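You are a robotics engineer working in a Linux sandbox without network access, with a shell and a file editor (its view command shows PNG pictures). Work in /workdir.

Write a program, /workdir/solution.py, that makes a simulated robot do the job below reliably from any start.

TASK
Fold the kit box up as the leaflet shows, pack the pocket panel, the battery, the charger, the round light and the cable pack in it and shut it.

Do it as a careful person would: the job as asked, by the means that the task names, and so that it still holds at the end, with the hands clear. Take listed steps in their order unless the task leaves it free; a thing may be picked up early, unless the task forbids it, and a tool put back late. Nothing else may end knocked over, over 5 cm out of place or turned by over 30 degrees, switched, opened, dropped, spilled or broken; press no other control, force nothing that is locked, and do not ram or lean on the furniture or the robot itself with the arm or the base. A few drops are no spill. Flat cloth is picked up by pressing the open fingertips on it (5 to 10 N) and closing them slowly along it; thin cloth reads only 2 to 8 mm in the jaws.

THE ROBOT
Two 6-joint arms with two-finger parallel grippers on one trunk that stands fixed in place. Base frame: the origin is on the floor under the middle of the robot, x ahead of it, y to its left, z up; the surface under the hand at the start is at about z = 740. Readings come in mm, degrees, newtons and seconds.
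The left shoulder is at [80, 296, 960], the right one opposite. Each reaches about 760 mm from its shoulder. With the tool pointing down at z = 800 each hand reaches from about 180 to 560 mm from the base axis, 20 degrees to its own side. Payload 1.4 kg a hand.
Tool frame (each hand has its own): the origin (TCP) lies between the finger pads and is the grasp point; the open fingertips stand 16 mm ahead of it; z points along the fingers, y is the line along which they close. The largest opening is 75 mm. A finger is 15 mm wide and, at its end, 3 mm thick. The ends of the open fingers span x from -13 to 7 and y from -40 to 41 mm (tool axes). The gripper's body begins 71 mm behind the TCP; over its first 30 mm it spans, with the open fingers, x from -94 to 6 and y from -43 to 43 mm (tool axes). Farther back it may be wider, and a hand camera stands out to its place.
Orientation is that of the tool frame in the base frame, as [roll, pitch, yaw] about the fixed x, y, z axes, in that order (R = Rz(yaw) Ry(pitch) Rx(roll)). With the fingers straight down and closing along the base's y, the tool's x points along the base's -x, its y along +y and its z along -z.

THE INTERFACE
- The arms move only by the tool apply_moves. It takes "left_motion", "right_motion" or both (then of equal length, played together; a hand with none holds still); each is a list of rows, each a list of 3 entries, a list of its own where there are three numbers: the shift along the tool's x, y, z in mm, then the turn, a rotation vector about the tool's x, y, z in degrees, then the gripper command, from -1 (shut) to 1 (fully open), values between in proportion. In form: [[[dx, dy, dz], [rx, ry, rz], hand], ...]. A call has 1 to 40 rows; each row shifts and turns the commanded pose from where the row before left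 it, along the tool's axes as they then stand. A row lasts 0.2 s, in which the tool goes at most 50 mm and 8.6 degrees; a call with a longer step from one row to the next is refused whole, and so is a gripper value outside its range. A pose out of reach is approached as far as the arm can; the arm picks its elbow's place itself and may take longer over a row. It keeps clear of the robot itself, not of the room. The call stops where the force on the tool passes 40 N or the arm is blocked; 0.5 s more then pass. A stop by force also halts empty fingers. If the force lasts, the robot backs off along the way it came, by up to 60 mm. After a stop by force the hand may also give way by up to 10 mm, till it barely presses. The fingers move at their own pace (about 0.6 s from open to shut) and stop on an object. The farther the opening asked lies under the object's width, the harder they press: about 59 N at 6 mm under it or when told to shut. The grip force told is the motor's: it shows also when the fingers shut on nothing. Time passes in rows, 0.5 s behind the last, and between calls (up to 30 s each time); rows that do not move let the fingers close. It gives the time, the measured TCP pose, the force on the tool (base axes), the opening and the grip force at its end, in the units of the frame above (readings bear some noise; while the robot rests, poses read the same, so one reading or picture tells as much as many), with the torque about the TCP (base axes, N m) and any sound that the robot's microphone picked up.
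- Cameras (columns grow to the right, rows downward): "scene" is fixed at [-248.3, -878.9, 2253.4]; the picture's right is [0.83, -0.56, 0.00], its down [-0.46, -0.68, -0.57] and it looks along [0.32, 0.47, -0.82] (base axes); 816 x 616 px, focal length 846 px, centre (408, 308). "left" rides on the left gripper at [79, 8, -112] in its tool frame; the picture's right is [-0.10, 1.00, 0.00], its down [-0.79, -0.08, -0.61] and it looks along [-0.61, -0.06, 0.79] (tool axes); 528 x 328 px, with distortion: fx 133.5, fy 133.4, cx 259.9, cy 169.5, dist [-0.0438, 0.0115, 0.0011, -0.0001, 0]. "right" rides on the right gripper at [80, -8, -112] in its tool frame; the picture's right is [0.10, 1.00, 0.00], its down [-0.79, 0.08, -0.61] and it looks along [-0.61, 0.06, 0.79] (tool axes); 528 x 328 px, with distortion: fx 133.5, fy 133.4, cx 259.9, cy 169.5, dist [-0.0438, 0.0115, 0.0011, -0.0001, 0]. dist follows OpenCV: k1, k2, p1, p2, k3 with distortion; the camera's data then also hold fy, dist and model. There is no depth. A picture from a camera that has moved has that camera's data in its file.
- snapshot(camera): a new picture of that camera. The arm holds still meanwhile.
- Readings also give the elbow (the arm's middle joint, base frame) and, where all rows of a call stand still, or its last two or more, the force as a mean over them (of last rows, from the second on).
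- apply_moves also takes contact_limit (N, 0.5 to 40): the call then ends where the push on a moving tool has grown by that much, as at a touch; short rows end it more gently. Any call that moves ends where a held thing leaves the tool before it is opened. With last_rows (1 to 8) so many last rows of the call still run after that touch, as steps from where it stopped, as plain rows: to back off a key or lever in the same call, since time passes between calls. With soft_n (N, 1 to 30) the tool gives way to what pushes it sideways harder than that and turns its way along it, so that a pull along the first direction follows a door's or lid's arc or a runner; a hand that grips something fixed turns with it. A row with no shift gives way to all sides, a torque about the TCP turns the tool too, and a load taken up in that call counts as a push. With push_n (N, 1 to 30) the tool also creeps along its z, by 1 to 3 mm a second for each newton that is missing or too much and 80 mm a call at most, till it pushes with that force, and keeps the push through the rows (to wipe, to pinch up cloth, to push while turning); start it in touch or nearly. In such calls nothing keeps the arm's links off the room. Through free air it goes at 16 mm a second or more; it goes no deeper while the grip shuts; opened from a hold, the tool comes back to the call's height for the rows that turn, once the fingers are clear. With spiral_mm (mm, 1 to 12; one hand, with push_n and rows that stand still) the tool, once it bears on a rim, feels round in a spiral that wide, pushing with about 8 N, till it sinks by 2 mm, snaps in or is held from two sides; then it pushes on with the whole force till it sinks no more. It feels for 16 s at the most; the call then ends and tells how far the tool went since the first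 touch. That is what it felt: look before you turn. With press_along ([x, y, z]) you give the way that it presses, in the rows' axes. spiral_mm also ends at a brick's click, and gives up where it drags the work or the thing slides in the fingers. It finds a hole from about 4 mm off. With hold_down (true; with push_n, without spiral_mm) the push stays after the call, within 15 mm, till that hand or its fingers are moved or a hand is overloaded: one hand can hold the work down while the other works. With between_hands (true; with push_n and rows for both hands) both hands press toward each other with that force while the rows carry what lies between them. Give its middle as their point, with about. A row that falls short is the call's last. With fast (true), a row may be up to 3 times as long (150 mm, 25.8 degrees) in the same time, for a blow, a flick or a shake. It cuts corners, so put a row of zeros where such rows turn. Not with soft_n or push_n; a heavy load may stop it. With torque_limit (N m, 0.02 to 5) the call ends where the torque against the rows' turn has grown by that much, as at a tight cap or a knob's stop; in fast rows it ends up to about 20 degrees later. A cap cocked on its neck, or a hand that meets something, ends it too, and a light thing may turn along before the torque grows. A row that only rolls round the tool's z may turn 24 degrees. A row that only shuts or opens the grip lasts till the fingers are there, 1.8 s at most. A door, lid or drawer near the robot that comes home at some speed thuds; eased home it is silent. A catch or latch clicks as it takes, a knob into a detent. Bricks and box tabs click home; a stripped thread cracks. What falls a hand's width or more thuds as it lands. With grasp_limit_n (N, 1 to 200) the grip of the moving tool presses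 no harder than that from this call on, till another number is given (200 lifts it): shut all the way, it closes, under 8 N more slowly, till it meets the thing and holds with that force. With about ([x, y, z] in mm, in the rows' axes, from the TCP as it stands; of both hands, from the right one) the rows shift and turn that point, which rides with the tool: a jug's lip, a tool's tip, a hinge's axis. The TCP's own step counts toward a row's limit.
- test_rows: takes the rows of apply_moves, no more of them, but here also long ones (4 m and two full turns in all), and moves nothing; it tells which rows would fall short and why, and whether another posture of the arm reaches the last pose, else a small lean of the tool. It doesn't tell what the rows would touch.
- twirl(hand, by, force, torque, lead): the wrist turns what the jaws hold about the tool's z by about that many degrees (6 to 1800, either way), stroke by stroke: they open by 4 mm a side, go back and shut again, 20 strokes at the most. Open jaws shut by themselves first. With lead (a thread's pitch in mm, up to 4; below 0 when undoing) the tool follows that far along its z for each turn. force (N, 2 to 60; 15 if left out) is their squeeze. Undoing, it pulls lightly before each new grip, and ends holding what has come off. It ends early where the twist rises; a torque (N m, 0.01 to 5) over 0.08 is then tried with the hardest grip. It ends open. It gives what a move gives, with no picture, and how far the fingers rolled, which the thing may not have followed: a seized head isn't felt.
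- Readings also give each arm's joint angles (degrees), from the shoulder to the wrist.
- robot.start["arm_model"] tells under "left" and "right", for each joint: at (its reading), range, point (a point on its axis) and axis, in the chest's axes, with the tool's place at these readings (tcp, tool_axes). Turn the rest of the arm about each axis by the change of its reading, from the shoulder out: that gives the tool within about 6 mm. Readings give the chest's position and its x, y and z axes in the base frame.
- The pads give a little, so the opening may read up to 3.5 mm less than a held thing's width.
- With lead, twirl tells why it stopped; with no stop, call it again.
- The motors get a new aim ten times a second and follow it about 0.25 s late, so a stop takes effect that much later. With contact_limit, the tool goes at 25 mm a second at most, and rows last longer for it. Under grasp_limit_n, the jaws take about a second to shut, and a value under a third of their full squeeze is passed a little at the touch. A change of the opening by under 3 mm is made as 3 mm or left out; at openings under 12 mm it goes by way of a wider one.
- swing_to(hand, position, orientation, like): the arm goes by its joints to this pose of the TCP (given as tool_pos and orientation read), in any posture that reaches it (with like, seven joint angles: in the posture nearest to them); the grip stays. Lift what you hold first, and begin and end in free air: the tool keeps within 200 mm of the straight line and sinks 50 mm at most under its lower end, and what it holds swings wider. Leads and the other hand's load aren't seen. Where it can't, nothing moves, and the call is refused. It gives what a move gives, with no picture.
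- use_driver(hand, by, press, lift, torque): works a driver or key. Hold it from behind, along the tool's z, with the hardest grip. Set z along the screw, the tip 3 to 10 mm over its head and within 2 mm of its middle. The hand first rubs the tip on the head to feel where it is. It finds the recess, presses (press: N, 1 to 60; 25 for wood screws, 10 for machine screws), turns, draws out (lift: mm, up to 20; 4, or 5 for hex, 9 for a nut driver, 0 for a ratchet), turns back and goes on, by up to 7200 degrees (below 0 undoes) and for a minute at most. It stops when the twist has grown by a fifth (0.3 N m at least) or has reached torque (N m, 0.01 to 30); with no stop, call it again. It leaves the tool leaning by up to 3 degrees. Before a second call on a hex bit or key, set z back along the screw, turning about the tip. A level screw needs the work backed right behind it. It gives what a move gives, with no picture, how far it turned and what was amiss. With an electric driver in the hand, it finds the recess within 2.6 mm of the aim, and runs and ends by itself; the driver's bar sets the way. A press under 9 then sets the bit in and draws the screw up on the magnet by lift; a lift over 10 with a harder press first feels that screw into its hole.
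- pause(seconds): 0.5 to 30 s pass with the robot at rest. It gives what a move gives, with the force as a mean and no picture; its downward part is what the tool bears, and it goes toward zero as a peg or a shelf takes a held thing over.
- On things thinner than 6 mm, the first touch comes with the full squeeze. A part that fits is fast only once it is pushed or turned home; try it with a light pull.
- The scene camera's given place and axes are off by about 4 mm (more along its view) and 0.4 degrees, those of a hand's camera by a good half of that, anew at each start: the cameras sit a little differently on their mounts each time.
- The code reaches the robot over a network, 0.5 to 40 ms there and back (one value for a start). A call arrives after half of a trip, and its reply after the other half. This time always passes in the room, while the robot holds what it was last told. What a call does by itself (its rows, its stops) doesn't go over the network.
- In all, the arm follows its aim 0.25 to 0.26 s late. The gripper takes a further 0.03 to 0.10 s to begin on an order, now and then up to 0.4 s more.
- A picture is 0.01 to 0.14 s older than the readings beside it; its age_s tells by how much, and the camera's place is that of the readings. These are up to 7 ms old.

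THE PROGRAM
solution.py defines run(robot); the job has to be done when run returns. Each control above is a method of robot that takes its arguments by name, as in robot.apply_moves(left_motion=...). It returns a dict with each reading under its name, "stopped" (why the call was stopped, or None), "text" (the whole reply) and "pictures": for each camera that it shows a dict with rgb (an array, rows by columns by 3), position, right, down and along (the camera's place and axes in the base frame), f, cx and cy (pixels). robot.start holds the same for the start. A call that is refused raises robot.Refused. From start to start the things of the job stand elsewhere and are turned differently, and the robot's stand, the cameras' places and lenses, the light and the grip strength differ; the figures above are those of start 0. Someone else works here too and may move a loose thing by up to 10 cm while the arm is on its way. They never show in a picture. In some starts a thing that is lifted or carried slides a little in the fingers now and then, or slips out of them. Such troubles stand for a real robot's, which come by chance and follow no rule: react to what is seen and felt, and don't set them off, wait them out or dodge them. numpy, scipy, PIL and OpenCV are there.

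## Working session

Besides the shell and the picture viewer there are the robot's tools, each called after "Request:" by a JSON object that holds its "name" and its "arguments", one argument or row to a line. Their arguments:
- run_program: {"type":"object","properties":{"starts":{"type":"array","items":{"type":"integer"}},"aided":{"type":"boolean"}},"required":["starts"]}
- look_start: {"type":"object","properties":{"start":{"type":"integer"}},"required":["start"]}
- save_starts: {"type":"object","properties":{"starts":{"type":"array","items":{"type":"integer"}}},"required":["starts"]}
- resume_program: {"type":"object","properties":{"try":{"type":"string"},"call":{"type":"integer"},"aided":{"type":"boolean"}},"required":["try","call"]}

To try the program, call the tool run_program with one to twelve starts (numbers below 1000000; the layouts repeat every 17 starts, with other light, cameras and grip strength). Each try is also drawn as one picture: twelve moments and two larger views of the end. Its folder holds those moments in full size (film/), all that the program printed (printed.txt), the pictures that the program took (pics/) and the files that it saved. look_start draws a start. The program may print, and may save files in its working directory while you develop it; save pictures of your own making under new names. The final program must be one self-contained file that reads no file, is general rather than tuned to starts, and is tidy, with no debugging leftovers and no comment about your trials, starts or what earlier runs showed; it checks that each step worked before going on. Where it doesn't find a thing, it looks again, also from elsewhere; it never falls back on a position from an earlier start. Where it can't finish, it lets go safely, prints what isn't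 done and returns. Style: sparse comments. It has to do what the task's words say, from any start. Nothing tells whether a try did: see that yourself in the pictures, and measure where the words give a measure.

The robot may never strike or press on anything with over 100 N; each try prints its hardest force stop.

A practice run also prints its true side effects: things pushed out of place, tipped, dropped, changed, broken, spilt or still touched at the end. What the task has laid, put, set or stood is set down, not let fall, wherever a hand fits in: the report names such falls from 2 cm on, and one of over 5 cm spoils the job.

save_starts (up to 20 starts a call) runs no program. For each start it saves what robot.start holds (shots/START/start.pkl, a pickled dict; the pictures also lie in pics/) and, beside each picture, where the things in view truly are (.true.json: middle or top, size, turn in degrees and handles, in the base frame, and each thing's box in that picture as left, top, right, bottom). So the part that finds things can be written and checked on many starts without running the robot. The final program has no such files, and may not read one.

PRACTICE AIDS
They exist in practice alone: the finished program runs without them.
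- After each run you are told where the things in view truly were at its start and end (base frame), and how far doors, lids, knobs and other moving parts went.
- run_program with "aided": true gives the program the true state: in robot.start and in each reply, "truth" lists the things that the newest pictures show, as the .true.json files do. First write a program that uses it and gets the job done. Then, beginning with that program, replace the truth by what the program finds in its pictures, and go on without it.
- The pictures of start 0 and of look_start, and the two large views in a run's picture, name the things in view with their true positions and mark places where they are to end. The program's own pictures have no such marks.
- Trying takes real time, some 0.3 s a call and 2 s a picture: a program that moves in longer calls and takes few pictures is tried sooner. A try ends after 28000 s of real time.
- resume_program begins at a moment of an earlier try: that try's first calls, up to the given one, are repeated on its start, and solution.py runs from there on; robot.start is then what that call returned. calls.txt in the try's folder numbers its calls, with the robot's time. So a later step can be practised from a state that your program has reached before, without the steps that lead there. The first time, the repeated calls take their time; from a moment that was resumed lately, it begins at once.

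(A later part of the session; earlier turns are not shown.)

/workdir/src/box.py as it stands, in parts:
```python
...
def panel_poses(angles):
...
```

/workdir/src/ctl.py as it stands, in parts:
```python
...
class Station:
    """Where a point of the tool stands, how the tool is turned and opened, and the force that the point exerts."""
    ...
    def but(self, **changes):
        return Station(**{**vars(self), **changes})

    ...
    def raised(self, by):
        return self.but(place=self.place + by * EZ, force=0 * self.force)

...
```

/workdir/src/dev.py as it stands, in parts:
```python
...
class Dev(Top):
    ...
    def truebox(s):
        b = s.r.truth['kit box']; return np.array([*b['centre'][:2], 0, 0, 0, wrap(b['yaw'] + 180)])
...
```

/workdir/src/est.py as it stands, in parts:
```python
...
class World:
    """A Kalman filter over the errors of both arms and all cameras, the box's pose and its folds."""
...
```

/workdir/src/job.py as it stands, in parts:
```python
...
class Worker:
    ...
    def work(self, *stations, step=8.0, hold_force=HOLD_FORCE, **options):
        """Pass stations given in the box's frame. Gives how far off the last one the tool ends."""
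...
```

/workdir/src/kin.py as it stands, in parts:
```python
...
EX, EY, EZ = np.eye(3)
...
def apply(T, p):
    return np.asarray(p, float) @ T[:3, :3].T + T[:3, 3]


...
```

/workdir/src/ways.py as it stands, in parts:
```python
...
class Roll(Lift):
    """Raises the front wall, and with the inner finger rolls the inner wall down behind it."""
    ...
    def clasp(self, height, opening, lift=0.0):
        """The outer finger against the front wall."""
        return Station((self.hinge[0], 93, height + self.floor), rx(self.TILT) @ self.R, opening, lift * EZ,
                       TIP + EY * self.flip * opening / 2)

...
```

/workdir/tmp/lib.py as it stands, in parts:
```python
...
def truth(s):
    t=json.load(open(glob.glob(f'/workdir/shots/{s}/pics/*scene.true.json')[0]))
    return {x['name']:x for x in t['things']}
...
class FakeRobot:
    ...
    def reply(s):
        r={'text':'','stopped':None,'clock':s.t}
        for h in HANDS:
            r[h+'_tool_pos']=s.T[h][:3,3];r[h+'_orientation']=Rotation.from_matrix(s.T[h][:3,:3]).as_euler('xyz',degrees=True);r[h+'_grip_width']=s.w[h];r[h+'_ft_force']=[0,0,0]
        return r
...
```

```bash
cd /workdir && cat src/fold.py src/dev.py src/logr.py mk.py show.sh tmp/lib.py; for f in exp/f1.py exp/f2.py exp/f3.py; do echo "--- $f"; cat $f; done
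```

```text
class Folder(Worker):
    def slide(self, goal):
        """Shift the flat blank between a fingertip at each of its ends."""
        box, ends = self.world.box(), {}
        for name, hand, alongs in zip(('front', 'flap'), HANDS[::1 if box[1, 1] > 0 else -1],
                                      ((-85, -25, 0, 25, 85), (-65, -30, 0, 30, 65))):
            creases = [Lift(name, *way) for way in product(alongs, (-1, 1))]
            stations = stack([stack([c.finger(0, 8).raised(35).within(box), c.finger(0, 8).within(box),
                                     c.finger(0, 0, 3).within(goal)]) for c in creases])
            costs = hardship(self.world, hand, stations, self.things)[0].max(1) + [abs(c.hinge[0]) / 60 for c in creases]
            ends[hand] = creases[costs.argmin()]

        def move(poses, step, *fingers):
            self.arms.move({h: [c.finger(0, *f).within(T) for T in poses for f in fingers] for h, c in ends.items()}, step)

        self.travel({h: c.finger(0, 8).raised(35).within(box) for h, c in ends.items()})
        self.look(*HANDS)
        box = self.world.box()
        self.arms.move({h: [c.finger(0, 6).raised(5).within(box)] for h, c in ends.items()})
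        move([box], 3, (6,), (6, 0, -3))
        for hand, crease in ends.items():
            crease.floor = self.arms.miss(hand)[2] + 0.7
        self.note('ends', [(c.tag, float(round(c.floor, 1))) for c in ends.values()])  # DEV
        move([box], 3, (0,), (0, 3))
        move([between(box, goal, t) for t in np.linspace(0, 1, 5)], 12, (0, 3))
        self.note('slid', *[self.arms.miss(h) for h in HANDS])  # DEV
        self.arms.move({h: [c.finger(0, 0).raised(1).within(goal), c.finger(0, 6).raised(8).within(goal),
                            c.finger(0, 8).raised(35).within(goal)] for h, c in ends.items()})
        self.world.x[World.BOX][[0, 1, 5]] = *goal[:2, 3], atan2d(goal[1, 0], goal[0, 0])
        self.world.loosen(10, 2)
        self.look(*HANDS)

    def lift_edge(self, crease):
        """Work a flat panel's edge off the table by friction until the fingertip fits under it."""
        finger = crease.finger
        miss = self.work(finger(0, 4).raised(12), finger(0, 3).raised(4), finger(0, 3), finger(0, 3, 0, -3), step=14)
        self.note('down', miss)  # DEV
        crease.floor = miss[2]
        miss = self.work(finger(0, 0, 9, -1.5), finger(0, 0, 9, -1), *[crease.pry(angle, 9) for angle in (2, 5, 8)])
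        self.note('pry1', miss)  # DEV
        if miss @ crease.out < -10:
            raise Failed('the finger slipped over the edge')
        miss = self.work(finger(3, 0, 6), finger(2), finger(2, 2), finger(0, 2, 0, -2), finger(0, 2, 0, -2),
                         finger(0, 0, 8, -2), finger(0, 0, 8, -1), *[crease.pry(angle, 8.5) for angle in (2, 6, 12, 20, 28)])
        self.note('pry2', miss)  # DEV
        if miss @ crease.out < -10:
            raise Failed('the finger slipped over the edge')
        seat = crease.SEAT
        self.work(finger(seat + 5, 0, 5, 1), finger(seat, 0, 1), finger(seat, 4), finger(seat, 4, overlap=5.5))
        self.note('rel')  # DEV
        miss = self.work(*[crease.bend(angle) for angle in (seat, seat, 15, 22, 30, 45)], step=6)
        self.note('45', miss)  # DEV
        if miss @ crease.out < -14:
            raise Failed('the finger slipped over the edge')

    def fold_flat(self, name):
        """Raise a panel that lies on the table, and bend it so far over that it springs back to upright."""
        most, seconds = OVERFOLD[name[:4]]
        way = self.prepare(ways_to_fold(self.world, name))
        self.world.expect(name, 0, 5)
        self.lift_edge(way)
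        miss = self.work(*[way.bend(angle) for angle in (*np.linspace(55, most - 12, 8), most)], step=10)
        self.note('over', miss)  # DEV
        station = way.bend(most)
        for _ in range(round(seconds / 1.5)):
            ahead = miss @ unit(station.force)
            station = station.but(force=unit(station.force) * np.clip(0.88 * np.linalg.norm(station.force) - 0.7 * ahead, 4, 14))
            miss = self.work(*[station] * 5)
            self.note('held', round(ahead, 1), station.force)  # DEV
        back = [way.bend(most - by) for by in (6, 14, 24, 38)]
        self.work(*[s.but(force=s.force * share) for s, share in zip(back, (0.4, 0.2, 0, 0))],
                  way.finger(90, -8, opening=45), way.finger(65, -4, opening=55), step=10)
        self.withdraw()
        self.world.expect(name, 0.64 * (most - 12), 6)
        for ear in way.moving[1:]:
            self.world.expect(ear, -12, 8)
        self.look(*HANDS)

    def fold_ear(self, name):
        way = self.prepare(ways_to_fold(self.world, name))
        rest = set_after(way.last)
        self.work(way.astride().raised(20), way.astride(), step=12, hold_force=12)
        miss = self.work(*[way.grip(way.first, 0)] * 3, *[way.grip(a, 0) for a in np.linspace(way.first, way.last, 8)],
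                         step=20, hold_force=14)
        self.note('ear', miss)  # DEV
        self.arms.wait(OVERFOLD[name[:4]][1] if way.last > 120 else 4)
        self.work(*[way.grip(a, 0) for a in np.linspace(way.last, rest, 4)[1:]], *[way.grip(rest, 36)] * 3, step=20, hold_force=12)
        self.withdraw()
        self.world.expect(name, rest, 5)
        self.look(*HANDS)
        if way.last < 120:
            self.fold_ear(name)

    def fold_front(self):
        """Raise the front wall, roll the inner wall over the ears, and press its tabs into their slots."""
        way = self.prepare(ways_to_fold(self.world, 'front'))
        self.lift_edge(way)
        miss = self.work(*[way.bend(angle) for angle in (55, 65, 75, 85, 95, 105)], step=12)
        self.note('up', miss)  # DEV
        self.work(way.finger(90, -10, 0, 1.5, 0, 40), way.finger(70, -6, opening=60), way.finger(45, 0, opening=60),
                  way.shove(60, 0).raised(35), way.shove(35, 0).but(place=way.place(35, 130)), way.shove(35, 0), step=15)
        self.note('behind')  # DEV
        miss = self.work(*[way.shove(a, 3.3) for a in (60, 75, 90, 100)], *[way.roll(a) for a in (40, 55, 70, 90)], step=12)
        self.note('roll90', miss)  # DEV
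        down = [way.roll(a) for a in (105, 120, 135, 148)]
        miss = self.work(*[s.but(force=s.force * (1, 0, 1) + (0, -3, 0)) for s in down], step=6)
        self.note('roll148', miss)  # DEV
        miss = self.work(way.clasp(8, 28, -10), step=4)
        self.note('deep', miss)  # DEV
        for lift in (0, 0, 8, 8):
            miss = self.work(*[way.clasp(8, 12, lift).but(opening=0)] * 5)
            self.note('squeezed', miss)  # DEV
        self.work(*[way.clasp(8, 10).but(opening=60)] * 4)
        self.note('opened', miss)  # DEV
        self.withdraw()
        for name in ('front', 'top', 'inner', 'side+', 'side-', 'fear+', 'fear-'):
            self.world.expect(name, 90, 3)
        self.look(*HANDS)


import base64, zlib, traceback
def _note(j, tag, *more, est=False):
    r = j.arms.robot; a = j.arms; w = j.world; extra = ''
    if est:
        extra = f"| est {w.x[World.BOX][[0, 1, 5]]} " + ' '.join(f"{n}={w.fold(n):.0f}~{np.sqrt(w.P[68 + i, 68 + i]):.0f}" for i, n in enumerate(CREASES) if abs(w.fold(n)) > 1.5)
    elif j.hand: extra = f"F {a.force(j.hand) @ w.box()[:3, :3]} w{a.width(j.hand):.0f}"
    print(f"{a.reply['clock']:.0f}s", tag, *more, r.state(), extra, *[f'[{k}]' for k in ('click', 'thud', 'crack') if k in a.reply['text']])
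Worker.note = _note
Top = globals().get('Job', globals().get('Packer', Folder))
class Dev(Top):
    def __init__(s, robot):
        super().__init__(robot); s.r = robot; s.marks = {}
        if STATE:
            d = pickle.loads(zlib.decompress(base64.b64decode(STATE)))
            un = lambda v: Station(**v['ST']) if isinstance(v, dict) and 'ST' in v else v
            s.world.x, s.world.P, s.arms.command, s.arms.opening, s.arms.settled, robot.n = d[:6]
            s.arms.station = {h: un(v) for h, v in d[6].items()}
            vars(s).update({k: un(v) for k, v in d[7].items()})
    def mark(s, name):
        en = lambda v: {'ST': vars(v)} if isinstance(v, Station) else v
        d = (s.world.x, s.world.P, s.arms.command, s.arms.opening, s.arms.settled, s.r.n, {h: en(v) for h, v in s.arms.station.items()},
             {k: en(v) for k, v in vars(s).items() if k not in ('world', 'arms', 'r', 'marks')})
        s.marks[name] = (s.r.n, base64.b64encode(zlib.compress(pickle.dumps(d))).decode())
        print('MARK', name, s.r.n)
    def truebox(s):
        b = s.r.truth['kit box']; return np.array([*b['centre'][:2], 0, 0, 0, wrap(b['yaw'] + 180)])
    def truecal(s):
        w = s.world
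        s.travel(REST)
        w.reset(World.BOX, s.truebox(), [.3, .3, 0, 0, 0, .3])
        s.look('scene')
        c = apply(w.box(), (0, -75, 0))
        for side, pitch, roll, z in [(0, 0, 0, 130), (25, -20, 80, 90), (0, -30, -80, 90), (30, 10, -60, 60), (-15, 0, 70, 60), (0, -35, 0, 60)]:
            goals = {}
            for h in HANDS:
                k = SIDE[h]; p = c + w.box()[:3, 1] * np.sign(w.box()[1, 1]) * k * 170 + (0, 0, z)
                q = ik(h, frame(rz(atan2d(p[1] - 300 * k, p[0] - 60)) @ ry(pitch) @ rx(-k * side) @ rz(-k * roll) @ DOWN, p))
                if slack(q) > 5: goals[h] = q
            if goals: s.travel(goals); print([w.absorb(s.arms.picture(h)) for h in goals], end=' ')
        s.mark('cal')
    def snap(s, *cams):
        for c in cams or ('scene', 'left', 'right'): s.arms.picture(c)
def run(robot):
    import sys; keep = sys.stdout; sys.stdout = open('out.txt', 'w')
    robot = Logged(robot); d = Dev(robot)
    try: main(d)
    except Failed as e: print('FAILED', e, [f.name for f in traceback.extract_tb(e.__traceback__)][2:])
    except Exception: print(traceback.format_exc()[-700:])
    finally: robot.save(); pickle.dump(d.marks, open('marks.pkl', 'wb')); sys.stdout.close(); sys.stdout = keep


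import pickle, time
np.set_printoptions(precision=1, suppress=True, linewidth=200)
class Logged:
    def __init__(s, robot):
        s.r = robot; s.start = robot.start; s.Refused = robot.Refused
        s.log = [('start', {}, s.strip(robot.start))]; s.n = 0; s.t0 = time.time()
        s.truth = {t['name']: t for t in robot.start.get('truth', [])}; s.fresh = set(s.truth)
    def strip(s, r):
        r = dict(r); r['pictures'] = {k: {a: b for a, b in v.items() if a != 'rgb'} for k, v in r.get('pictures', {}).items()}
        return r
    def __getattr__(s, name):
        def f(**kw):
            r = getattr(s.r, name)(**kw); s.n += 1
            s.log.append((name, kw, s.strip(r)))
            s.fresh = set()
            for t in r.get('truth', []): s.truth[t['name']] = t; s.fresh.add(t['name'])
            return r
        return f
    def save(s):
        pickle.dump(s.log, open('log.pkl', 'wb')); print('real', round(time.time() - s.t0), 'cpu', round(time.process_time()))
    def state(s):
        if not s.truth: return ''
        b = s.truth['kit box']
        return f"#{s.n} b{b['centre'][0]:.0f},{b['centre'][1]:.0f},{wrap(b['yaw'] + 180):.0f}{' TILT%d' % b['tilt'] if b['tilt'] else ''} " + ' '.join(''.join(w[0] for w in n.split()[2:]).replace('bw','BW').replace('fw','FW') + f"={s.truth[n]['now']:.0f}" for n in sorted(s.truth) if 'now' in s.truth[n] and s.changed(n))
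    told = {}
    def changed(s, n):
        if abs(s.truth[n]['now'] - s.told.get(n, 0)) < 1.3: return False
        s.told[n] = s.truth[n]['now']; return True
import sys,pickle,glob,os
# mk.py exp.py [run mark]
st=None
if len(sys.argv)>2:
    f=glob.glob(f'runs/{sys.argv[2]}*/marks.pkl')[0]
    n,st=pickle.load(open(f,'rb'))[sys.argv[3]];print('resume',os.path.dirname(f),'at call',n)
parts=[f for f in ['kin','box','est','see','ctl','plan','ways','job','fold','pack','top','logr','dev'] if os.path.exists(f'src/{f}.py')]
s=''.join(open(f'src/{f}.py').read() for f in parts)+f'\nSTATE={st!r}\n'+open(sys.argv[1]).read()
compile(s,'solution.py','exec');open('solution.py','w').write(s)
grep -v -E "s hold |s held |s down |s rel |MARK${2:+|$2}" runs/$1*/out.txt | grep -v -E "look.*,-?[0-9]+  \|" | sed -E 's/\| est .*//' | cut -c1-170
import pickle,glob,json,sys,os,time
for f in ['kin','box','est','see','ctl','plan','ways','job','fold','pack','top']:
    if os.path.exists(f'/workdir/src/{f}.py'): exec(compile(open(f'/workdir/src/{f}.py').read(),f'/workdir/src/{f}.py','exec'))
np.set_printoptions(precision=1,suppress=True,linewidth=200)
def truth(s):
    t=json.load(open(glob.glob(f'/workdir/shots/{s}/pics/*scene.true.json')[0]))
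    return {x['name']:x for x in t['things']}
def start(s): return pickle.load(open(f'/workdir/shots/{s}/start.pkl','rb'))
def truebox(s):
    b=truth(s)['kit box'];return frame(rz(b['yaw']+180),(*b['centre'][:2],740))
class FakeRobot:
    """ideal arms, no pictures"""
    Refused=RuntimeError
    def __init__(s,st):
        s.start=start(st);s.T={h:read_pose(s.start,h) for h in HANDS};s.w={h:75 for h in HANDS};s.log=[(0,0,{})];s.n=0;s.t=0
    def reply(s):
        r={'text':'','stopped':None,'clock':s.t}
        for h in HANDS:
            r[h+'_tool_pos']=s.T[h][:3,3];r[h+'_orientation']=Rotation.from_matrix(s.T[h][:3,:3]).as_euler('xyz',degrees=True);r[h+'_grip_width']=s.w[h];r[h+'_ft_force']=[0,0,0]
        return r
    def pause(s,seconds): s.t+=seconds;return s.reply()
    def apply_moves(s,fast=False,**k):
        for h in HANDS:
            for d,r,g in k.get(h+'_motion',[]):
                assert np.linalg.norm(d)<=50*(1+2*fast) and np.linalg.norm(r)<=8.6*(1+2*fast),(d,r)
                s.T[h]=s.T[h]@frame(rot(r),d);s.w[h]=(g+1)*37.5;n=len(k[h+'_motion'])
        s.t+=n*.2+.5;s.n+=1
        return s.reply()
def fake(cls,x,y,yaw):
    j=cls(FakeRobot(3));j.world.x[World.BOX]=x,y,0,0,0,yaw
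    j.look=lambda *a:100;j.note=lambda *a,**k:0;j.arms.miss=lambda h:np.zeros(3)
    return j
--- exp/f1.py
def main(d):
    d.fold_front();d.mark('front')
    if 'click' in d.arms.heard:
        for n in ('wing+','wing-','flap'): d.fold_flat(n);d.mark(n)
--- exp/f2.py
def main(d):
    d.fold_front();d.mark('front');d.snap()
--- exp/f3.py
def main(d):
    way=Roll('front',0,1);d.hand='left'
    def tell(tag,m):
        f,t,i=[d.r.truth['kit box '+n]['now'] for n in ('front wall','wall top','inner wall')]
        p=apply(panel_poses([f,t,i]+[0]*11)['inner'],(0,205.5,1.5))
        d.note(tag,m,f,t,i,p[1:],d.arms.reply['left_finger_force'])
    tell('in',d.work(way.clasp(8,30).raised(60),way.clasp(8,30),step=15))
    for g in (8,14,20,30,45,200,30,14):
        tell(f'g{g}',d.work(*[way.clasp(8,10).but(opening=0)]*8,grasp_limit_n=g))
        tell('  down',d.work(*[way.clasp(8,10,-20).but(opening=0)]*2))
    tell('open',d.work(*[way.clasp(8,10).but(opening=30)]*4))
```

```bash
cd /workdir && python3 - <<'E'
import pickle,glob
for r in ('029','030','031','032'):
    L=pickle.load(open(glob.glob(f'runs/{r}*/log.pkl')[0],'rb'))
    for i,(n,kw,rep) in enumerate(L):
        if rep.get('heard') or 'click' in rep.get('text',''): print(r,i,n,rep.get('heard'))
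import json
t=json.load(open(glob.glob('shots/3/pics/*scene.true.json')[0]))
for x in t['things']: print({k:v for k,v in x.items() if k not in('box',)})
print({k:v for k,v in t.items() if k!='things'})
E
cat runs/029*/out.txt | cut -c1-200; cat runs/032*/out.txt | cut -c1-200
```

```text
029 25 apply_moves click, click
{'name': 'kit box', 'centre': [418.0, 99.0, 741.0], 'size': [203.0, 183.0, 3.0], 'yaw': 176.0, 'tilt': 0, 'foot_top_z': [740.0, 743.0]}
{'name': 'pocket panel', 'centre': [614.0, -240.0, 748.0], 'size': [52.0, 110.0, 16.0], 'yaw': 37.0, 'tilt': 0, 'foot_top_z': [740.0, 756.0]}
{'name': 'kit box inside', 'top': [418.0, 97.0, 743.0], 'size': [176.0, 146.0], 'yaw': 176.0}
{'name': 'battery', 'centre': [360.0, -354.0, 749.0], 'size': [38.0, 68.0, 19.0], 'yaw': -117.0, 'tilt': 0, 'foot_top_z': [740.0, 759.0]}
{'name': 'charger', 'centre': [642.0, 182.0, 749.0], 'size': [40.0, 56.0, 18.0], 'yaw': -112.0, 'tilt': 0, 'foot_top_z': [740.0, 758.0]}
{'name': 'round light', 'centre': [500.0, 467.0, 749.0], 'size': [48.0, 48.0, 18.0], 'yaw': 55.0, 'tilt': 0, 'foot_top_z': [740.0, 758.0]}
{'name': 'cable pack', 'centre': [312.0, 369.0, 749.0], 'size': [36.0, 60.0, 18.0], 'yaw': -174.0, 'tilt': 0, 'foot_top_z': [740.0, 758.0]}
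{'name': 'kit box right front ear', 'centre': [298.0, 225.0, 741.0], 'handles': [[304.0, 247.0, 741.0]], 'moves': 'turns', 'axis': [1.0, -0.07, 0.0], 'pivot': [296.0, 195.0, 741.0], 'now': -0.0, 'shut_open': [90.0, 0.0]}
{'name': 'kit box front wall', 'centre': [426.0, 217.0, 741.0], 'moves': 'turns', 'axis': [1.0, -0.07, 0.0], 'pivot': [424.0, 190.0, 741.0], 'now': -0.0, 'shut_open': [90.0, 0.0]}
{'name': 'kit box wall top', 'centre': [428.0, 246.0, 741.0], 'moves': 'turns', 'axis': [1.0, -0.07, 0.0], 'pivot': [428.0, 243.0, 741.0], 'now': -0.0, 'shut_open': [90.0, 0.0]}
{'name': 'kit box inner wall', 'centre': [430.0, 276.0, 741.0], 'handles': [[431.0, 294.0, 741.0]], 'moves': 'turns', 'axis': [1.0, -0.07, 0.0], 'pivot': [428.0, 250.0, 741.0], 'now': -0.0, 'shut_open': [90.0, 0.0]}
{'name': 'kit box right side', 'centre': [290.0, 107.0, 741.0], 'moves': 'turns', 'axis': [0.07, 1.0, 0.0], 'pivot': [317.0, 106.0, 741.0], 'now': 0.0, 'shut_open': [90.0, 0.0]}
{'name': 'kit box lid flap', 'centre': [395.0, -240.0, 741.0], 'handles': [[394.0, -255.0, 741.0]], 'moves': 'turns', 'axis': [-1.0, 0.07, 0.0], 'pivot': [396.0, -218.0, 741.0], 'now': 0.0, 'shut_open': [90.0, 0.0]}
{'name': 'kit box left front ear', 'centre': [554.0, 207.0, 741.0], 'handles': [[545.0, 230.0, 741.0]], 'moves': 'turns', 'axis': [1.0, -0.07, 0.0], 'pivot': [552.0, 178.0, 741.0], 'now': -0.0, 'shut_open': [90.0, 0.0]}
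{'name': 'kit box right back ear', 'centre': [282.0, -10.0, 741.0], 'handles': [[285.0, -33.0, 741.0]], 'moves': 'turns', 'axis': [-1.0, 0.07, 0.0], 'pivot': [284.0, 19.0, 741.0], 'now': 0.0, 'shut_open': [90.0, 0.0]}
{'name': 'kit box left side', 'centre': [546.0, 90.0, 741.0], 'moves': 'turns', 'axis': [-0.07, -1.0, 0.0], 'pivot': [519.0, 92.0, 741.0], 'now': 0.0, 'shut_open': [90.0, 0.0]}
{'time_s': 0.0}
choose front left [ 0.  91.5] flip 1 lean 0 cost [ 0.1  0.   0.1 15. ] spot [  0. -60.]
240s look [163, 171] #128 b368,98,2 lbe=90 lfe=83 ls=88 rbe=95 rfe=83 rs=90 | est [367.9  98.6   2.4] side+=87~0 fear+=84~1 bear+=89~1 side-=89~0 fear-=86~2 bear-=93~5
242s hold [ 0.2 -0.2 -0.4] #129 b368,98,2  F [ 1.1  0.7 -0.4] w75
244s down [ 0.8 -0.1  0.9] #130 b368,98,2  F [-1.8 -0.5  3.7] w75
246s pry1 [-0.5  0.7 -0.6] #131 b368,98,2 FW=4 iw=3 wt=4 F [ 0.1  9.7 -0.9] w75
250s pry2 [-0.4 -2.6 -0.3] #132 b368,98,2 FW=14 iw=14 wt=18 F [-0.5  7.5  1.8] w75
252s rel #133 b368,98,2 FW=1 iw=1 wt=6 F [-1.6 -0.3  0.4] w75
256s 45 [-1.7  0.5 -1.6] #134 b368,98,2 FW=24 iw=14 wt=26 F [0.1 4.4 1. ] w75
259s up [-1.3 -2.6  0.9] #135 b368,98,2 FW=90 iw=8 lfe=91 rfe=90 rs=86 F [-2.1  2.8  0.7] w30
264s behind #136 b368,99,2 FW=43 iw=2 ls=86 rfe=83 wt=14 F [-0.2  0.2  0.6] w60
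268s roll90 [ 1.  -0.2 -1.4] #137 b368,99,2 FW=90 iw=13 lfe=96 rfe=96 wt=75 F [-0.8 -0.2  4.2] w57
269s roll105 [ 0.7 -0.4 -0.7] #138 b368,99,2 iw=22 rs=88 wt=80 F [-1.1  3.   6.1] w50
270s roll120 [1.2 0.1 0.8] #139 b368,99,2 lfe=94 rfe=94 rs=90 wt=94 F [-1.2  3.4  6.4] w42
271s roll135 [-0.1  0.4  1.3] #140 b368,99,2 iw=34 wt=98 F [-0.4  3.2  8.9] w34
!! 141 stopped in row 2 (left hand): the held thing left the tool; the commanded pose is now the measured one []
274s roll150 [-1.3  0.2  0.8] #142 b368,99,2 iw=50 lfe=91 rfe=91 F [1.8 1.8 7.5] w28
275s roll165 [-1.1 -1.2  4.7] #143 b368,99,2 iw=61 lfe=90 F [-1.4  4.6 13.5] w22
277s roll180 [-2.  -4.3  7.3] #144 b368,99,2 iw=84 rfe=90 wt=82 F [ 3.7  5.  16.9] w17
278s squeezed #145 b368,99,2 iw=87 wt=79 F [ 3.9  6.4 19.9] w16
282s look [44, 100] #149 b369,110,2 TILT8 BW=4 FW=80 iw=55 ls=90 l=4 wt=67 | est [367.6 109.8   2.6] front=90~3 top=90~3 inner=90~3 side+=90~3 fear+=90~3 bear+=89~1 side-=90~3 fear-=90~3 bear-=93~5
MARK front 149
choose wing+ right [  97. -278.] flip 1 lean 0 cost [ 0.6  0.   0.6 30. ] spot [ -60. -280.]
!! 150 None ['row 16 (row 16: the arm would meet the other arm; short by 26.0 mm and 8.0 degrees)']
FAILED an arm was held up on its way ['fold_flat', 'prepare', 'travel']
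real 56 cpu 5
289s in [ 0.9 -1.6 -0.6] 89.8 69.5 109.0 [83.5  3. ] 0.1 #149 b368,99,2 FW=90 iw=109 lbe=90 ls=90 rbe=95 rs=90 wt=70 F [-0.2 -0.8  0.8] w30
291s g8 [ 0.2 -1.4 -1.1] 90.0 70.2 109.9 [85.   2.9] 19.0 #150 b369,98,2  F [-1.9 -0.1  0. ] w9
293s   down [ 0.1 -1.5 -2.7] 89.9 72.1 108.0 [84.9  2.7] 18.8 #151 b369,99,3 wt=72 F [ 2.3 -1.  16.7] w9
296s g14 [-0.6 -0.7 -2. ] 89.9 72.9 107.3 [85.   2.6] 19.4 #152 b369,99,3 iw=107 F [ 0.9 -1.1  0.4] w9
297s   down [ 0.1 -0.6 -2.7] 89.8 74.0 106.2 [85.   2.5] 19.2 #153 b369,99,3 wt=74 F [ 0.3 -1.4 15.7] w9
300s g20 [-0.3 -1.5 -2. ] 89.8 74.2 106.0 [85.   2.4] 19.4 #154 b369,99,3  F [-1.5  0.5  0.9] w9
301s   down [-0.5 -0.7 -3.3] 89.8 75.8 104.5 [85.   2.2] 19.0 #155 b369,99,3 iw=104 wt=76 F [ 1.4 -0.5 18.9] w9
304s g30 [-0.4 -1.3 -1.9] 89.8 76.1 104.3 [85.1  2.2] 38.8 #156 b369,99,3  F [-0.4  0.  -0.1] w8
306s   down [ 0.5 -0.2 -3.2] 89.8 76.3 104.1 [85.1  2.2] 38.6 #157 b369,99,3  F [ 0.2 -0.7 17.7] w8
308s g45 [ 0.5 -0.7 -1.3] 89.8 76.2 104.1 [85.   2.2] 41.7 #158 b369,99,3  F [-1.6 -0.   0.7] w8
310s   down [ 0.6 -0.9 -3.3] 89.8 76.4 103.9 [85.   2.2] 42.1 #159 b369,99,2  F [ 2.2 -2.2 17.7] w8
312s g200 [ 0.2 -0.9 -2. ] 89.8 76.5 103.9 [85.1  2.2] 42.0 #160 b369,99,3  F [ 1.1 -0.2 -1. ] w8
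314s   down [ 1.1  0.1 -3.6] 90.0 76.7 103.7 [85.1  2.1] 42.1 #161 b369,99,2  F [-0.5 -0.5 19.2] w8
317s g30 [ 0.4 -0.6 -1.8] 89.8 76.7 103.7 [85.1  2.1] 41.8 #162 b369,99,2  F [-1.6  0.3  0.3] w8
318s   down [ 1.  -0.7 -3.6] 90.0 76.9 103.5 [85.1  2.1] 42.2 #163 b369,99,2  F [-1.7 -0.2 18.8] w8
321s g14 [ 0.7 -0.8 -1.6] 89.8 76.8 103.6 [85.1  2.1] 41.9 #164 b369,99,2  F [-1.6 -0.2  0.2] w8
323s   down [ 0.7 -0.9 -3.6] 89.8 77.1 103.3 [85.1  2.1] 41.9 #165 b369,99,2  F [ 1.1 -1.8 19.6] w8
324s open [-1.3 -0.1 -3.6] 89.6 77.1 101.9 [83.7  2.1] 0.1 #166 b369,98,2 iw=102 F [ 1.4 -0.3 -1.1] w30
real 72 cpu 1
```

```bash
cd /workdir && cat runs/030*/out.txt | cut -c1-200; cat runs/031*/out.txt | cut -c1-200; ls runs/030* runs/030*/pics runs/032*
```

```text
choose front left [ 0.  91.5] flip 1 lean 0 cost [ 0.1  0.   0.1 15. ] spot [  0. -60.]
241s look [163, 174] #128 b368,98,2 lbe=90 lfe=83 ls=88 rbe=95 rfe=83 rs=90 | est [368.   98.6   2.4] side+=87~0 fear+=84~1 bear+=89~1 side-=89~0 fear-=86~2 bear-=93~5
243s hold [ 0.2 -0.4 -0.2] #129 b368,98,2  F [ 0.3 -0.1 -0.2] w75
245s down [ 1.3 -0.3  0.9] #130 b368,98,2  F [0.9 0.4 4.5] w75
247s pry1 [ 0.4  0.7 -0.8] #131 b368,98,2 FW=4 iw=3 wt=4 F [-0.1 10.4 -0.8] w75
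251s pry2 [ 0.  -1.9 -0.2] #132 b368,98,2 FW=16 iw=14 wt=16 F [-2.7  7.1  2.2] w75
254s rel #133 b368,98,2 FW=2 iw=1 wt=3 F [-0.6  0.8  0.7] w75
258s 45 [-1.6  1.1 -1.5] #134 b368,98,2 FW=26 iw=14 wt=22 F [-0.5  5.8  0.7] w75
261s up [-0.7  0.1  0.7] #135 b368,98,2 FW=90 iw=9 lfe=91 rfe=90 rs=86 F [-2.2  3.3 -0.1] w30
265s behind #136 b368,98,2 FW=43 iw=2 ls=86 rfe=83 wt=10 F [ 0.9  0.1 -0.5] w60
270s roll90 [ 0.6  1.2 -2.2] #137 b368,99,2 FW=91 iw=14 lfe=97 rfe=97 wt=75 F [-0.1  0.2  3.8] w57
!! 138 stopped in row 9 (left hand): the held thing left the tool; the commanded pose is now the measured one []
275s roll148 [-1.   0.4  0.8] #139 b368,99,2 iw=48 lfe=91 rfe=91 rs=90 wt=98 F [1.9 2.5 7.4] w29
277s deep [-1.1  0.5  1.6] #140 b368,99,2 iw=60 F [ 0.2  0.4 15. ] w27
278s squeezed [-1.   0.8  2. ] #141 b368,99,2 iw=110 lfe=90 rfe=90 wt=70 F [3.8 0.1 8.9] w9
280s squeezed [-1.   0.8  1.8] #142 b368,99,2  F [3.7 1.1 8.2] w9
282s squeezed [-1.   0.8  2.2] #143 b368,99,2  F [-1.8  3.  -1.1] w9
283s squeezed [-1.   0.8  2.2] #144 b368,99,2  F [-0.5  3.3 -0.8] w9
285s opened [-1.   0.8  2.2] #145 b368,99,2 iw=109 F [-0.3 -0.9  0. ] w60
287s look [128, 161] #148 b368,99,2 ls=90 | est [366.7 100.6   2.5] front=90~0 top=90~3 inner=90~3 side+=89~1 fear+=90~3 bear+=88~1 side-=90~3 fear-=90~3 bear-=93~5
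MARK front 148
real 46 cpu 5
290s press8 [ 0.1 -0.5  0.3] #150 b368,99,2 FW=90 iw=109 lbe=90 lfe=90 rbe=95 rfe=90 rs=90 wt=70 F [ 0.9 -0.8 14.4] w0
292s press16 [ 0.2 -0.2  0.1] #151 b368,99,2  F [ 2.3 -1.6 21.1] w0
293s press24 [-2.1  0.6 -1.2] #152 b368,99,2  F [ 0.9 -0.8 28.3] w0
294s press32 [-3.3  1.1 -4.3] #153 b368,99,2 TILT1  F [ 0.7 -1.1 30.1] w0
296s up [ 0.2 -0.2 -2. ] #154 b368,99,2  F [-1.3  0.7 -0.2] w0
real 18 cpu 1
runs/030_start3:
calls.txt
film
film.png
log.pkl
marks.pkl
out.txt
pics
printed.txt
solution.py

runs/030_start3/pics:
161_right.json
161_right.png
163_left.json
163_left.png
164_right.json
164_right.png
186_left.json
186_left.png
187_right.json
187_right.png

runs/032_start3:
calls.txt
film
film.png
log.pkl
marks.pkl
out.txt
pics
printed.txt
solution.py
```

```bash
cd /workdir && python3 - <<'E'
import pickle,glob
L=pickle.load(open(glob.glob(f'runs/029*/log.pkl')[0],'rb'))
for i,(n,kw,rep) in enumerate(L):
    if i<15: continue
    t={x['name']:x for x in rep.get('truth',[])}
    g=lambda n:t.get('kit box '+n,{}).get('now')
    print(i,n,rep.get('clock'),rep.get('heard'),g('front wall'),g('wall top'),g('inner wall'),t.get('kit box',{}).get('centre'),t.get('kit box',{}).get('tilt'),rep.get('left_grip_width'),rep.get('left_finger_force'), {k:(len(v),v[0][2],v[-1][2]) for k,v in kw.items() if 'motion' in k})
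print(L[25][2]['text'])
E
cat runs/029*/printed.txt | tail -30; tail -5 runs/032*/printed.txt
```

```text
15 apply_moves 271.1 None 90.6 98.0 34.0 [368.0, 99.0, 741.0] 0 34.4 7.5 {'left_motion': (2, 0.04677672202448746, -0.02609445592966797), 'right_motion': (2, -1.0, -1.0)}
16 apply_moves 272.4 None 90.5 97.9 48.5 [368.0, 99.0, 741.0] 0 28.5 3.9 {'left_motion': (2, -0.12652519949425578, -0.2269559430588436), 'right_motion': (2, -1.0, -1.0)}
17 apply_moves 274.0 None 90.5 98.0 49.8 [368.0, 99.0, 741.0] 0 28.1 3.2 {'left_motion': (5, -0.2269559430588436, -0.2269559430588436), 'right_motion': (5, -1.0, -1.0)}
18 apply_moves 275.4 None 90.2 96.7 61.3 [368.0, 99.0, 741.0] 0 21.5 11.7 {'left_motion': (2, -0.3481655123487434, -0.4693750816386433), 'right_motion': (2, -1.0, -1.0)}
19 apply_moves 276.6 None 89.8 81.6 83.8 [368.0, 99.0, 741.0] 0 16.6 57.1 {'left_motion': (1, -0.7333333333333334, -0.7333333333333334), 'right_motion': (1, -1.0, -1.0)}
20 apply_moves 278.0 None 90.5 79.0 87.1 [368.0, 99.0, 741.0] 0 16.3 57.0 {'left_motion': (4, -1.0, -1.0), 'right_motion': (4, -1.0, -1.0)}
21 apply_moves 279.3 None 87.8 81.6 68.7 [368.0, 99.0, 741.0] 0 40.3 0.2 {'left_motion': (4, 0.06666666666666665, 0.06666666666666665), 'right_motion': (4, -1.0, -1.0)}
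22 apply_moves 282.1 None 80.5 67.3 54.9 [369.0, 110.0, 761.0] 8 39.6 1.1 {'left_motion': (9, 0.06666666666666665, 0.06666666666666665), 'right_motion': (9, -1.0, -1.0)}
23 snapshot None None 80.5 67.3 54.9 [369.0, 110.0, 761.0] 8 None None {}
24 snapshot None None 80.5 67.3 54.9 [369.0, 110.0, 761.0] 8 None None {}
25 apply_moves 288.6 click, click 90.5 78.3 102.1 [329.0, -124.0, 789.0] 18 36.3 57.2 {'left_motion': (17, -1.0, -1.0), 'right_motion': (17, 1.0, 1.0)}
clock: 288.6
left_tool_pos: [363.7, -125.2, 866.7]
left_orientation: [147.5, -25.2, 56.2]
left_ft_force: [11.0, 16.0, 9.5]
left_torque: [-2.38, 0.02, 3.76]
left_grip_width: 36.3
left_finger_force: 57.2
left_joint angles: [69.2, 52.2, 0.0, 69.1, 42.0, 127.2, -67.7]
left_elbow: [140.9, 86.2, 1122.0]
left hand out of reach, approached as far as the arm can: row 16 (row 16: the arm would meet the other arm; short by 26.0 mm and 8.0 degrees)
right_tool_pos: [474.6, -210.6, 782.6]
right_orientation: [-165.4, 10.3, 101.3]
right_ft_force: [0.4, -21.6, 0.2]
right_torque: [1.53, 0.04, 0.96]
right_grip_width: 75.1
right_finger_force: 0.2
right_joint angles: [10.3, 58.4, 0.0, 63.3, 72.9, 100.2, 91.6]
right_elbow: [301.0, -255.9, 1098.1]
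left joints allow a turn about the tool's z of: [20.0, 0.0]
right joints allow a turn about the tool's z of: [10.0, 0.0]
chest position: [0.2, -0.0, 960.1]
chest axes: [[1.0, 0.0, -0.0001], [0.0, 1.0, 0.0001], [0.0001, -0.0001, 1.0]]
heard: click, click
```

View /workdir/runs/032_start3/film.png

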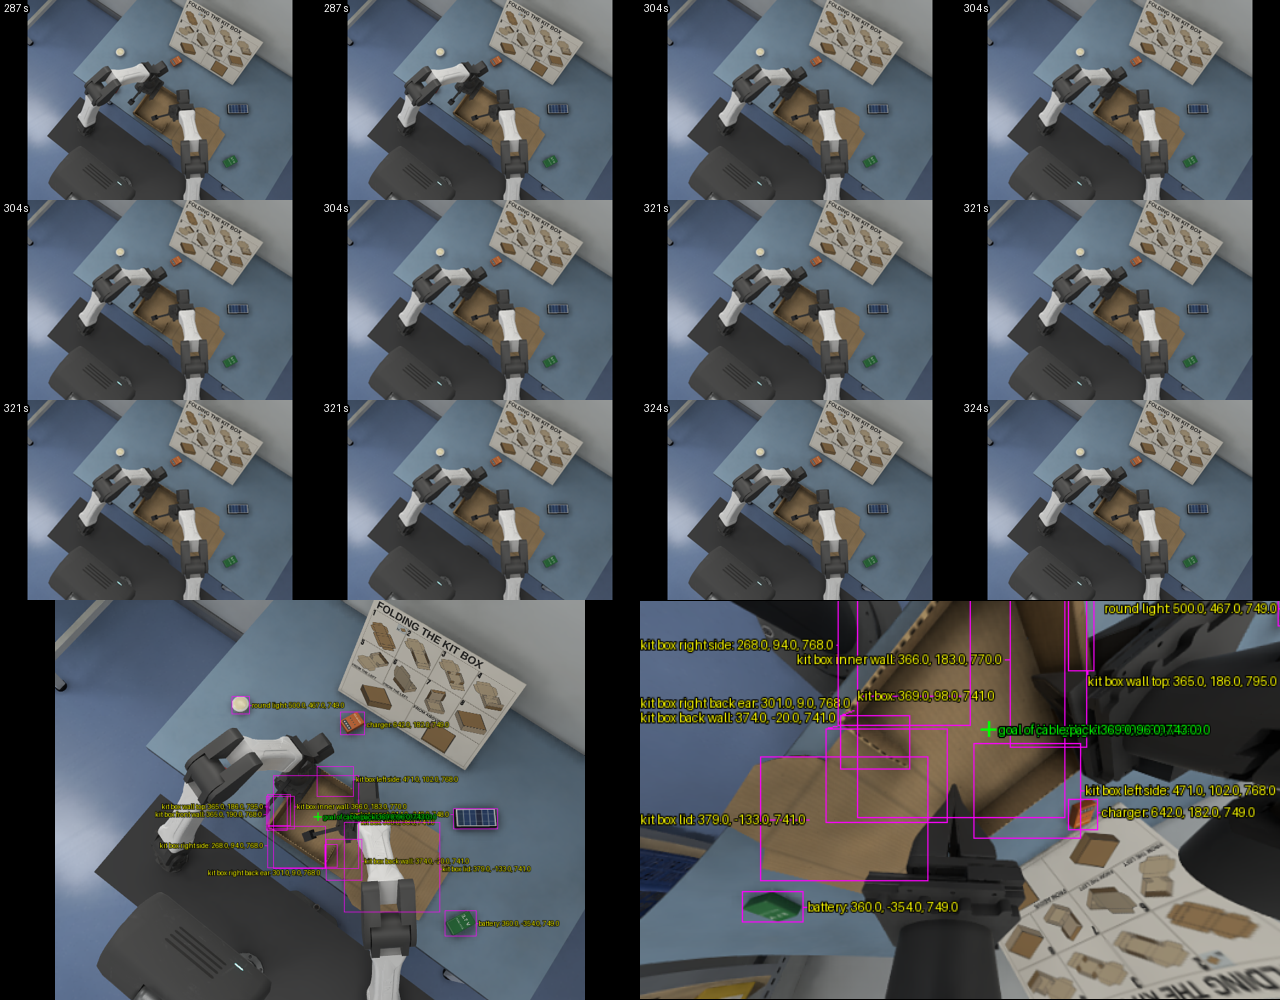

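```bash
cd /workdir && cat > exp/f4.py <<'E'
def main(d):
    way=Roll('front',0,1);d.hand='left'
    def tell(tag,m):
        f,t,i=[d.r.truth['kit box '+n]['now'] for n in ('front wall','wall top','inner wall')]
        p=apply(panel_poses([f,t,i]+[0]*11)['inner'],(0,205.5,1.5))
        d.note(tag,m,f,t,i,p[1:],d.arms.reply['left_finger_force'])
    d.world.x[World.BOX][[0,1]]=d.truebox()[:2]
    tell('in',d.work(way.clasp(14,30).raised(60),way.clasp(14,30),step=15))
    tell('g',d.work(*[way.clasp(14,10).but(opening=0)]*8,grasp_limit_n=8))
    for z in (14,11,8):
        tell('  down',d.work(*[way.clasp(z,10,-24).but(opening=0)]*3))
    tell('open',d.work(*[way.clasp(10,10).but(opening=30)]*4,grasp_limit_n=200))
    top=Station((0,85,57),way.R,0)
    tell('up',d.work(way.clasp(75,30),top.raised(15),top.raised(15),top.raised(3),top,step=15))
    for f in (8,16,24,32,36,0):
        tell(f'press{f}',d.work(*[top.but(force=-f*EZ)]*3,hold_force=20))
E
python3 mk.py exp/f4.py 030 front
```

```text
resume runs/030_start3 at call 148
```

Request:
{"name": "resume_program", "arguments": {
  "try": "runs/030_start3",
  "call": 148,
  "aided": true
}}

```text
start 3: the program ran to its end; ended at 289 s after 1 calls; force stops 1, the hardest at 51 N; side effects: kb box front is still touched; picture: runs/033_start3/film.png
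truly, at the start (base frame, mm): kit box middle [418.0, 99.0, 741.0], turned 176.0 degrees; pocket panel middle [614.0, -240.0, 748.0], turned 37.0 degrees; kit box inside top [418.0, 97.0, 743.0], turned 176.0 degrees; battery middle [360.0, -354.0, 749.0], turned -117.0 degrees; charger middle [642.0, 182.0, 749.0], turned -112.0 degrees; round light middle [500.0, 467.0, 749.0], turned 55.0 degrees; cable pack middle [312.0, 369.0, 749.0], turned -174.0 degrees; kit box right front ear middle [298.0, 225.0, 741.0], turned to -0.0 degrees (shut 90.0, open 0.0); kit box front wall middle [426.0, 217.0, 741.0], turned to -0.0 degrees (shut 90.0, open 0.0); kit box wall top middle [428.0, 246.0, 741.0], turned to -0.0 degrees (shut 90.0, open 0.0); kit box inner wall middle [430.0, 276.0, 741.0], turned to -0.0 degrees (shut 90.0, open 0.0); kit box right side middle [290.0, 107.0, 741.0], turned to 0.0 degrees (shut 90.0, open 0.0); kit box lid flap middle [395.0, -240.0, 741.0], turned to 0.0 degrees (shut 90.0, open 0.0); kit box left front ear middle [554.0, 207.0, 741.0], turned to -0.0 degrees (shut 90.0, open 0.0); kit box right back ear middle [282.0, -10.0, 741.0], turned to 0.0 degrees (shut 90.0, open 0.0); kit box left side middle [546.0, 90.0, 741.0], turned to 0.0 degrees (shut 90.0, open 0.0)
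truly, at the end (base frame, mm): kit box middle [365.0, 98.0, 751.0], turned -177.0 degrees; pocket panel middle [614.0, -240.0, 748.0], turned 37.0 degrees; kit box inside top [365.0, 97.0, 753.0], turned -177.0 degrees; battery middle [360.0, -354.0, 749.0], turned -117.0 degrees; charger middle [642.0, 182.0, 749.0], turned -112.0 degrees; round light middle [500.0, 467.0, 749.0], turned 55.0 degrees; cable pack middle [312.0, 369.0, 749.0], turned -174.0 degrees; kit box wall top middle [360.0, 192.0, 796.0], turned to 69.7 degrees (shut 90.0, open 0.0); kit box inner wall middle [360.0, 186.0, 771.0], turned to 108.8 degrees (shut 90.0, open 0.0); kit box front wall middle [360.0, 192.0, 768.0], turned to 89.8 degrees (shut 90.0, open 0.0); kit box back wall middle [370.0, -19.0, 762.0], turned to -3.3 degrees (shut 90.0, open 0.0); kit box right back ear middle [297.0, 13.0, 786.0], turned to 94.7 degrees (shut 90.0, open 0.0); kit box left back ear middle [441.0, 17.0, 787.0], turned to 89.7 degrees (shut 90.0, open 0.0); kit box right side middle [263.0, 96.0, 778.0], turned to 90.5 degrees (shut 90.0, open 0.0); kit box left side middle [466.0, 106.0, 778.0], turned to 90.0 degrees (shut 90.0, open 0.0); kit box lid middle [376.0, -132.0, 765.0], turned to -1.7 degrees (shut 90.0, open 0.0)
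truly, parts that move: kit box right front ear turns from 90 (shut) to 0 (open) degrees: -0 at the start, -0 to -0 on the way, -0 at the end; kit box front wall turns from 90 (shut) to 0 (open) degrees: -0 at the start, -0 to 89.8 on the way, 89.8 at the end; kit box wall top turns from 90 (shut) to 0 (open) degrees: -0 at the start, -0 to 69.7 on the way, 69.7 at the end; kit box inner wall turns from 90 (shut) to 0 (open) degrees: -0 at the start, -0 to 109 on the way, 108.8 at the end; kit box right side turns from 90 (shut) to 0 (open) degrees: 0 at the start, 0 to 90.5 on the way, 90.5 at the end; kit box lid flap turns from 90 (shut) to 0 (open) degrees: 0 at the start, 0 to 0 on the way, 0 at the end; kit box left front ear turns from 90 (shut) to 0 (open) degrees: -0 at the start, -0 to -0 on the way, -0 at the end; kit box right back ear turns from 90 (shut) to 0 (open) degrees: 0 at the start, 0 to 94.7 on the way, 94.7 at the end
```

```bash
cd /workdir && cat runs/033*/out.txt | cut -c1-200
```

```text
!! 149 stopped in row 5 (left hand): the force on the tool passed its limit at 51 N (the readings are from after the stop); the commanded pose is now the measured one []
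FAILED a hand was held up ['work']
real 3 cpu 1
```

```bash
cd /workdir && python3 - <<'E'
s=open('exp/f4.py').read()
s=s.replace("tell('in',d.work(way.clasp(14,30).raised(60),way.clasp(14,30),step=15))","ast=lambda z:way.clasp(z,34).but(place=(0,104,z))\n    tell('in',d.work(ast(75),ast(75),ast(14),way.clasp(14,30),step=15))")
s=s.replace("way.clasp(75,30),top","ast(10),ast(75),top").replace("way.clasp(10,10).but(opening=30)","ast(10)")
open('exp/f4.py','w').write(s)
E
python3 mk.py exp/f4.py 030 front
```

```text
resume runs/030_start3 at call 148
```

Request:
{"name": "resume_program", "arguments": {
  "try": "runs/030_start3",
  "call": 148,
  "aided": true
}}

```text
start 3: the program ran to its end; ended at 310 s after 13 calls; force stops 0; side effects: kb box roll is still touched; picture: runs/034_start3/film.png
truly, at the start (base frame, mm): kit box middle [418.0, 99.0, 741.0], turned 176.0 degrees; pocket panel middle [614.0, -240.0, 748.0], turned 37.0 degrees; kit box inside top [418.0, 97.0, 743.0], turned 176.0 degrees; battery middle [360.0, -354.0, 749.0], turned -117.0 degrees; charger middle [642.0, 182.0, 749.0], turned -112.0 degrees; round light middle [500.0, 467.0, 749.0], turned 55.0 degrees; cable pack middle [312.0, 369.0, 749.0], turned -174.0 degrees; kit box right front ear middle [298.0, 225.0, 741.0], turned to -0.0 degrees (shut 90.0, open 0.0); kit box front wall middle [426.0, 217.0, 741.0], turned to -0.0 degrees (shut 90.0, open 0.0); kit box wall top middle [428.0, 246.0, 741.0], turned to -0.0 degrees (shut 90.0, open 0.0); kit box inner wall middle [430.0, 276.0, 741.0], turned to -0.0 degrees (shut 90.0, open 0.0); kit box right side middle [290.0, 107.0, 741.0], turned to 0.0 degrees (shut 90.0, open 0.0); kit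 box lid flap middle [395.0, -240.0, 741.0], turned to 0.0 degrees (shut 90.0, open 0.0); kit box left front ear middle [554.0, 207.0, 741.0], turned to -0.0 degrees (shut 90.0, open 0.0); kit box right back ear middle [282.0, -10.0, 741.0], turned to 0.0 degrees (shut 90.0, open 0.0); kit box left side middle [546.0, 90.0, 741.0], turned to 0.0 degrees (shut 90.0, open 0.0)
truly, at the end (base frame, mm): kit box middle [368.0, 96.0, 742.0], turned -178.0 degrees; pocket panel middle [614.0, -240.0, 748.0], turned 37.0 degrees; kit box inside top [368.0, 95.0, 743.0], turned -178.0 degrees; battery middle [360.0, -354.0, 749.0], turned -117.0 degrees; charger middle [642.0, 182.0, 749.0], turned -112.0 degrees; round light middle [500.0, 467.0, 749.0], turned 55.0 degrees; cable pack middle [312.0, 369.0, 749.0], turned -174.0 degrees; kit box wall top middle [364.0, 185.0, 794.0], turned to 94.8 degrees (shut 90.0, open 0.0); kit box front wall middle [364.0, 188.0, 768.0], turned to 89.5 degrees (shut 90.0, open 0.0); kit box inner wall middle [365.0, 181.0, 768.0], turned to 84.4 degrees (shut 90.0, open 0.0); kit box right back ear middle [299.0, 8.0, 768.0], turned to 94.3 degrees (shut 90.0, open 0.0); kit box left back ear middle [444.0, 11.0, 768.0], turned to 89.4 degrees (shut 90.0, open 0.0); kit box back wall middle [373.0, -22.0, 742.0], turned to -0.2 degrees (shut 90.0, open 0.0); kit box right side middle [267.0, 92.0, 768.0], turned to 90.4 degrees (shut 90.0, open 0.0); kit box left side middle [469.0, 100.0, 768.0], turned to 90.0 degrees (shut 90.0, open 0.0); kit box lid middle [377.0, -135.0, 741.0], turned to 0.1 degrees (shut 90.0, open 0.0)
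truly, parts that move: kit box right front ear turns from 90 (shut) to 0 (open) degrees: -0 at the start, -0 to -0 on the way, -0 at the end; kit box front wall turns from 90 (shut) to 0 (open) degrees: -0 at the start, -0 to 90 on the way, 89.5 at the end; kit box wall top turns from 90 (shut) to 0 (open) degrees: -0 at the start, -0 to 94.8 on the way, 94.8 at the end; kit box inner wall turns from 90 (shut) to 0 (open) degrees: -0 at the start, -0 to 109.9 on the way, 84.4 at the end; kit box right side turns from 90 (shut) to 0 (open) degrees: 0 at the start, 0 to 90.5 on the way, 90.4 at the end; kit box lid flap turns from 90 (shut) to 0 (open) degrees: 0 at the start, 0 to 0 on the way, 0 at the end; kit box left front ear turns from 90 (shut) to 0 (open) degrees: -0 at the start, -0 to -0 on the way, -0 at the end; kit box right back ear turns from 90 (shut) to 0 (open) degrees: 0 at the start, 0 to 94.7 on the way, 94.3 at the end
```

```bash
cd /workdir && cat runs/034*/out.txt | cut -c1-200
```

```text
290s in [-1.2 -1.2 -1.5] 89.8 69.5 109.0 [83.5  3. ] 0.2 #149 b368,98,2 FW=90 iw=109 lbe=90 ls=90 rbe=95 rs=90 wt=70 F [-1.4  0.1  0.4] w30
292s g [ 0.2 -2.1 -1.4] 90.0 70.1 109.9 [84.9  2.9] 9.0 #150 b368,96,2  F [-1.  -0.4  0. ] w9
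294s   down [ 0.3 -1.6 -5.8] 89.6 80.8 99.6 [85.   1.7] 9.4 #151 b368,96,2 iw=100 wt=81 F [ 0.2 -1.3 13.8] w9 [click]
295s   down [ 0.5 -1.7 -5.3] 89.6 81.3 99.1 [85.   1.6] 9.8 #152 b368,96,2  F [-0.2 -2.  13. ] w9
296s   down [ 0.9 -1.5 -5.1] 89.6 81.8 98.6 [84.9  1.5] 9.2 #153 b368,96,2  F [-0.1 -2.1 15.1] w9
298s open [ 0.6 -1.7 -1.6] 89.5 81.4 97.7 [83.7  1.6] 0.1 #154 b368,96,2 iw=98 F [-0.3 -0.8 -0.9] w34
301s up [ 0.8 -0.5  0.6] 89.5 81.4 97.7 [83.7  1.6] 43.4 #155 b368,96,2  F [-1.1 -0.7  3.1] w0
302s press8 [ 0.6 -1.   0.1] 89.5 81.4 97.7 [83.7  1.6] 44.3 #156 b368,96,2  F [ 2.7  0.2 13. ] w0
303s press16 [ 0.6 -1.5 -0.6] 89.5 84.0 95.2 [83.8  1.3] 43.7 #157 b368,96,2 iw=95 wt=84 F [ 1.9 -0.4 19.3] w0
305s press24 [-1.2 -1.1 -1.8] 89.5 89.0 90.3 [83.8  0.7] 43.9 #158 b368,96,2 iw=90 wt=89 F [ 0.4 -1.4 24.4] w0
306s press32 [-2.1  0.3 -4.3] 89.5 92.2 87.1 [83.8  0.3] 44.1 #159 b368,96,2 TILT1 BW=-2 iw=87 wt=92 F [ 1.  -1.1 28.4] w0
307s press36 [-3.1  1.4 -6.2] 89.5 94.5 84.7 [83.8  0. ] 44.1 #160 b368,96,2 TILT2 iw=85 wt=94 F [ 0.6 -2.3 32.6] w0
310s press0 [ 0.6 -0.2 -0.6] 89.5 94.8 84.4 [83.8 -0. ] 43.6 #161 b368,96,2 BW=-0 F [-2.9  1.   0.7] w0
real 32 cpu 1
```

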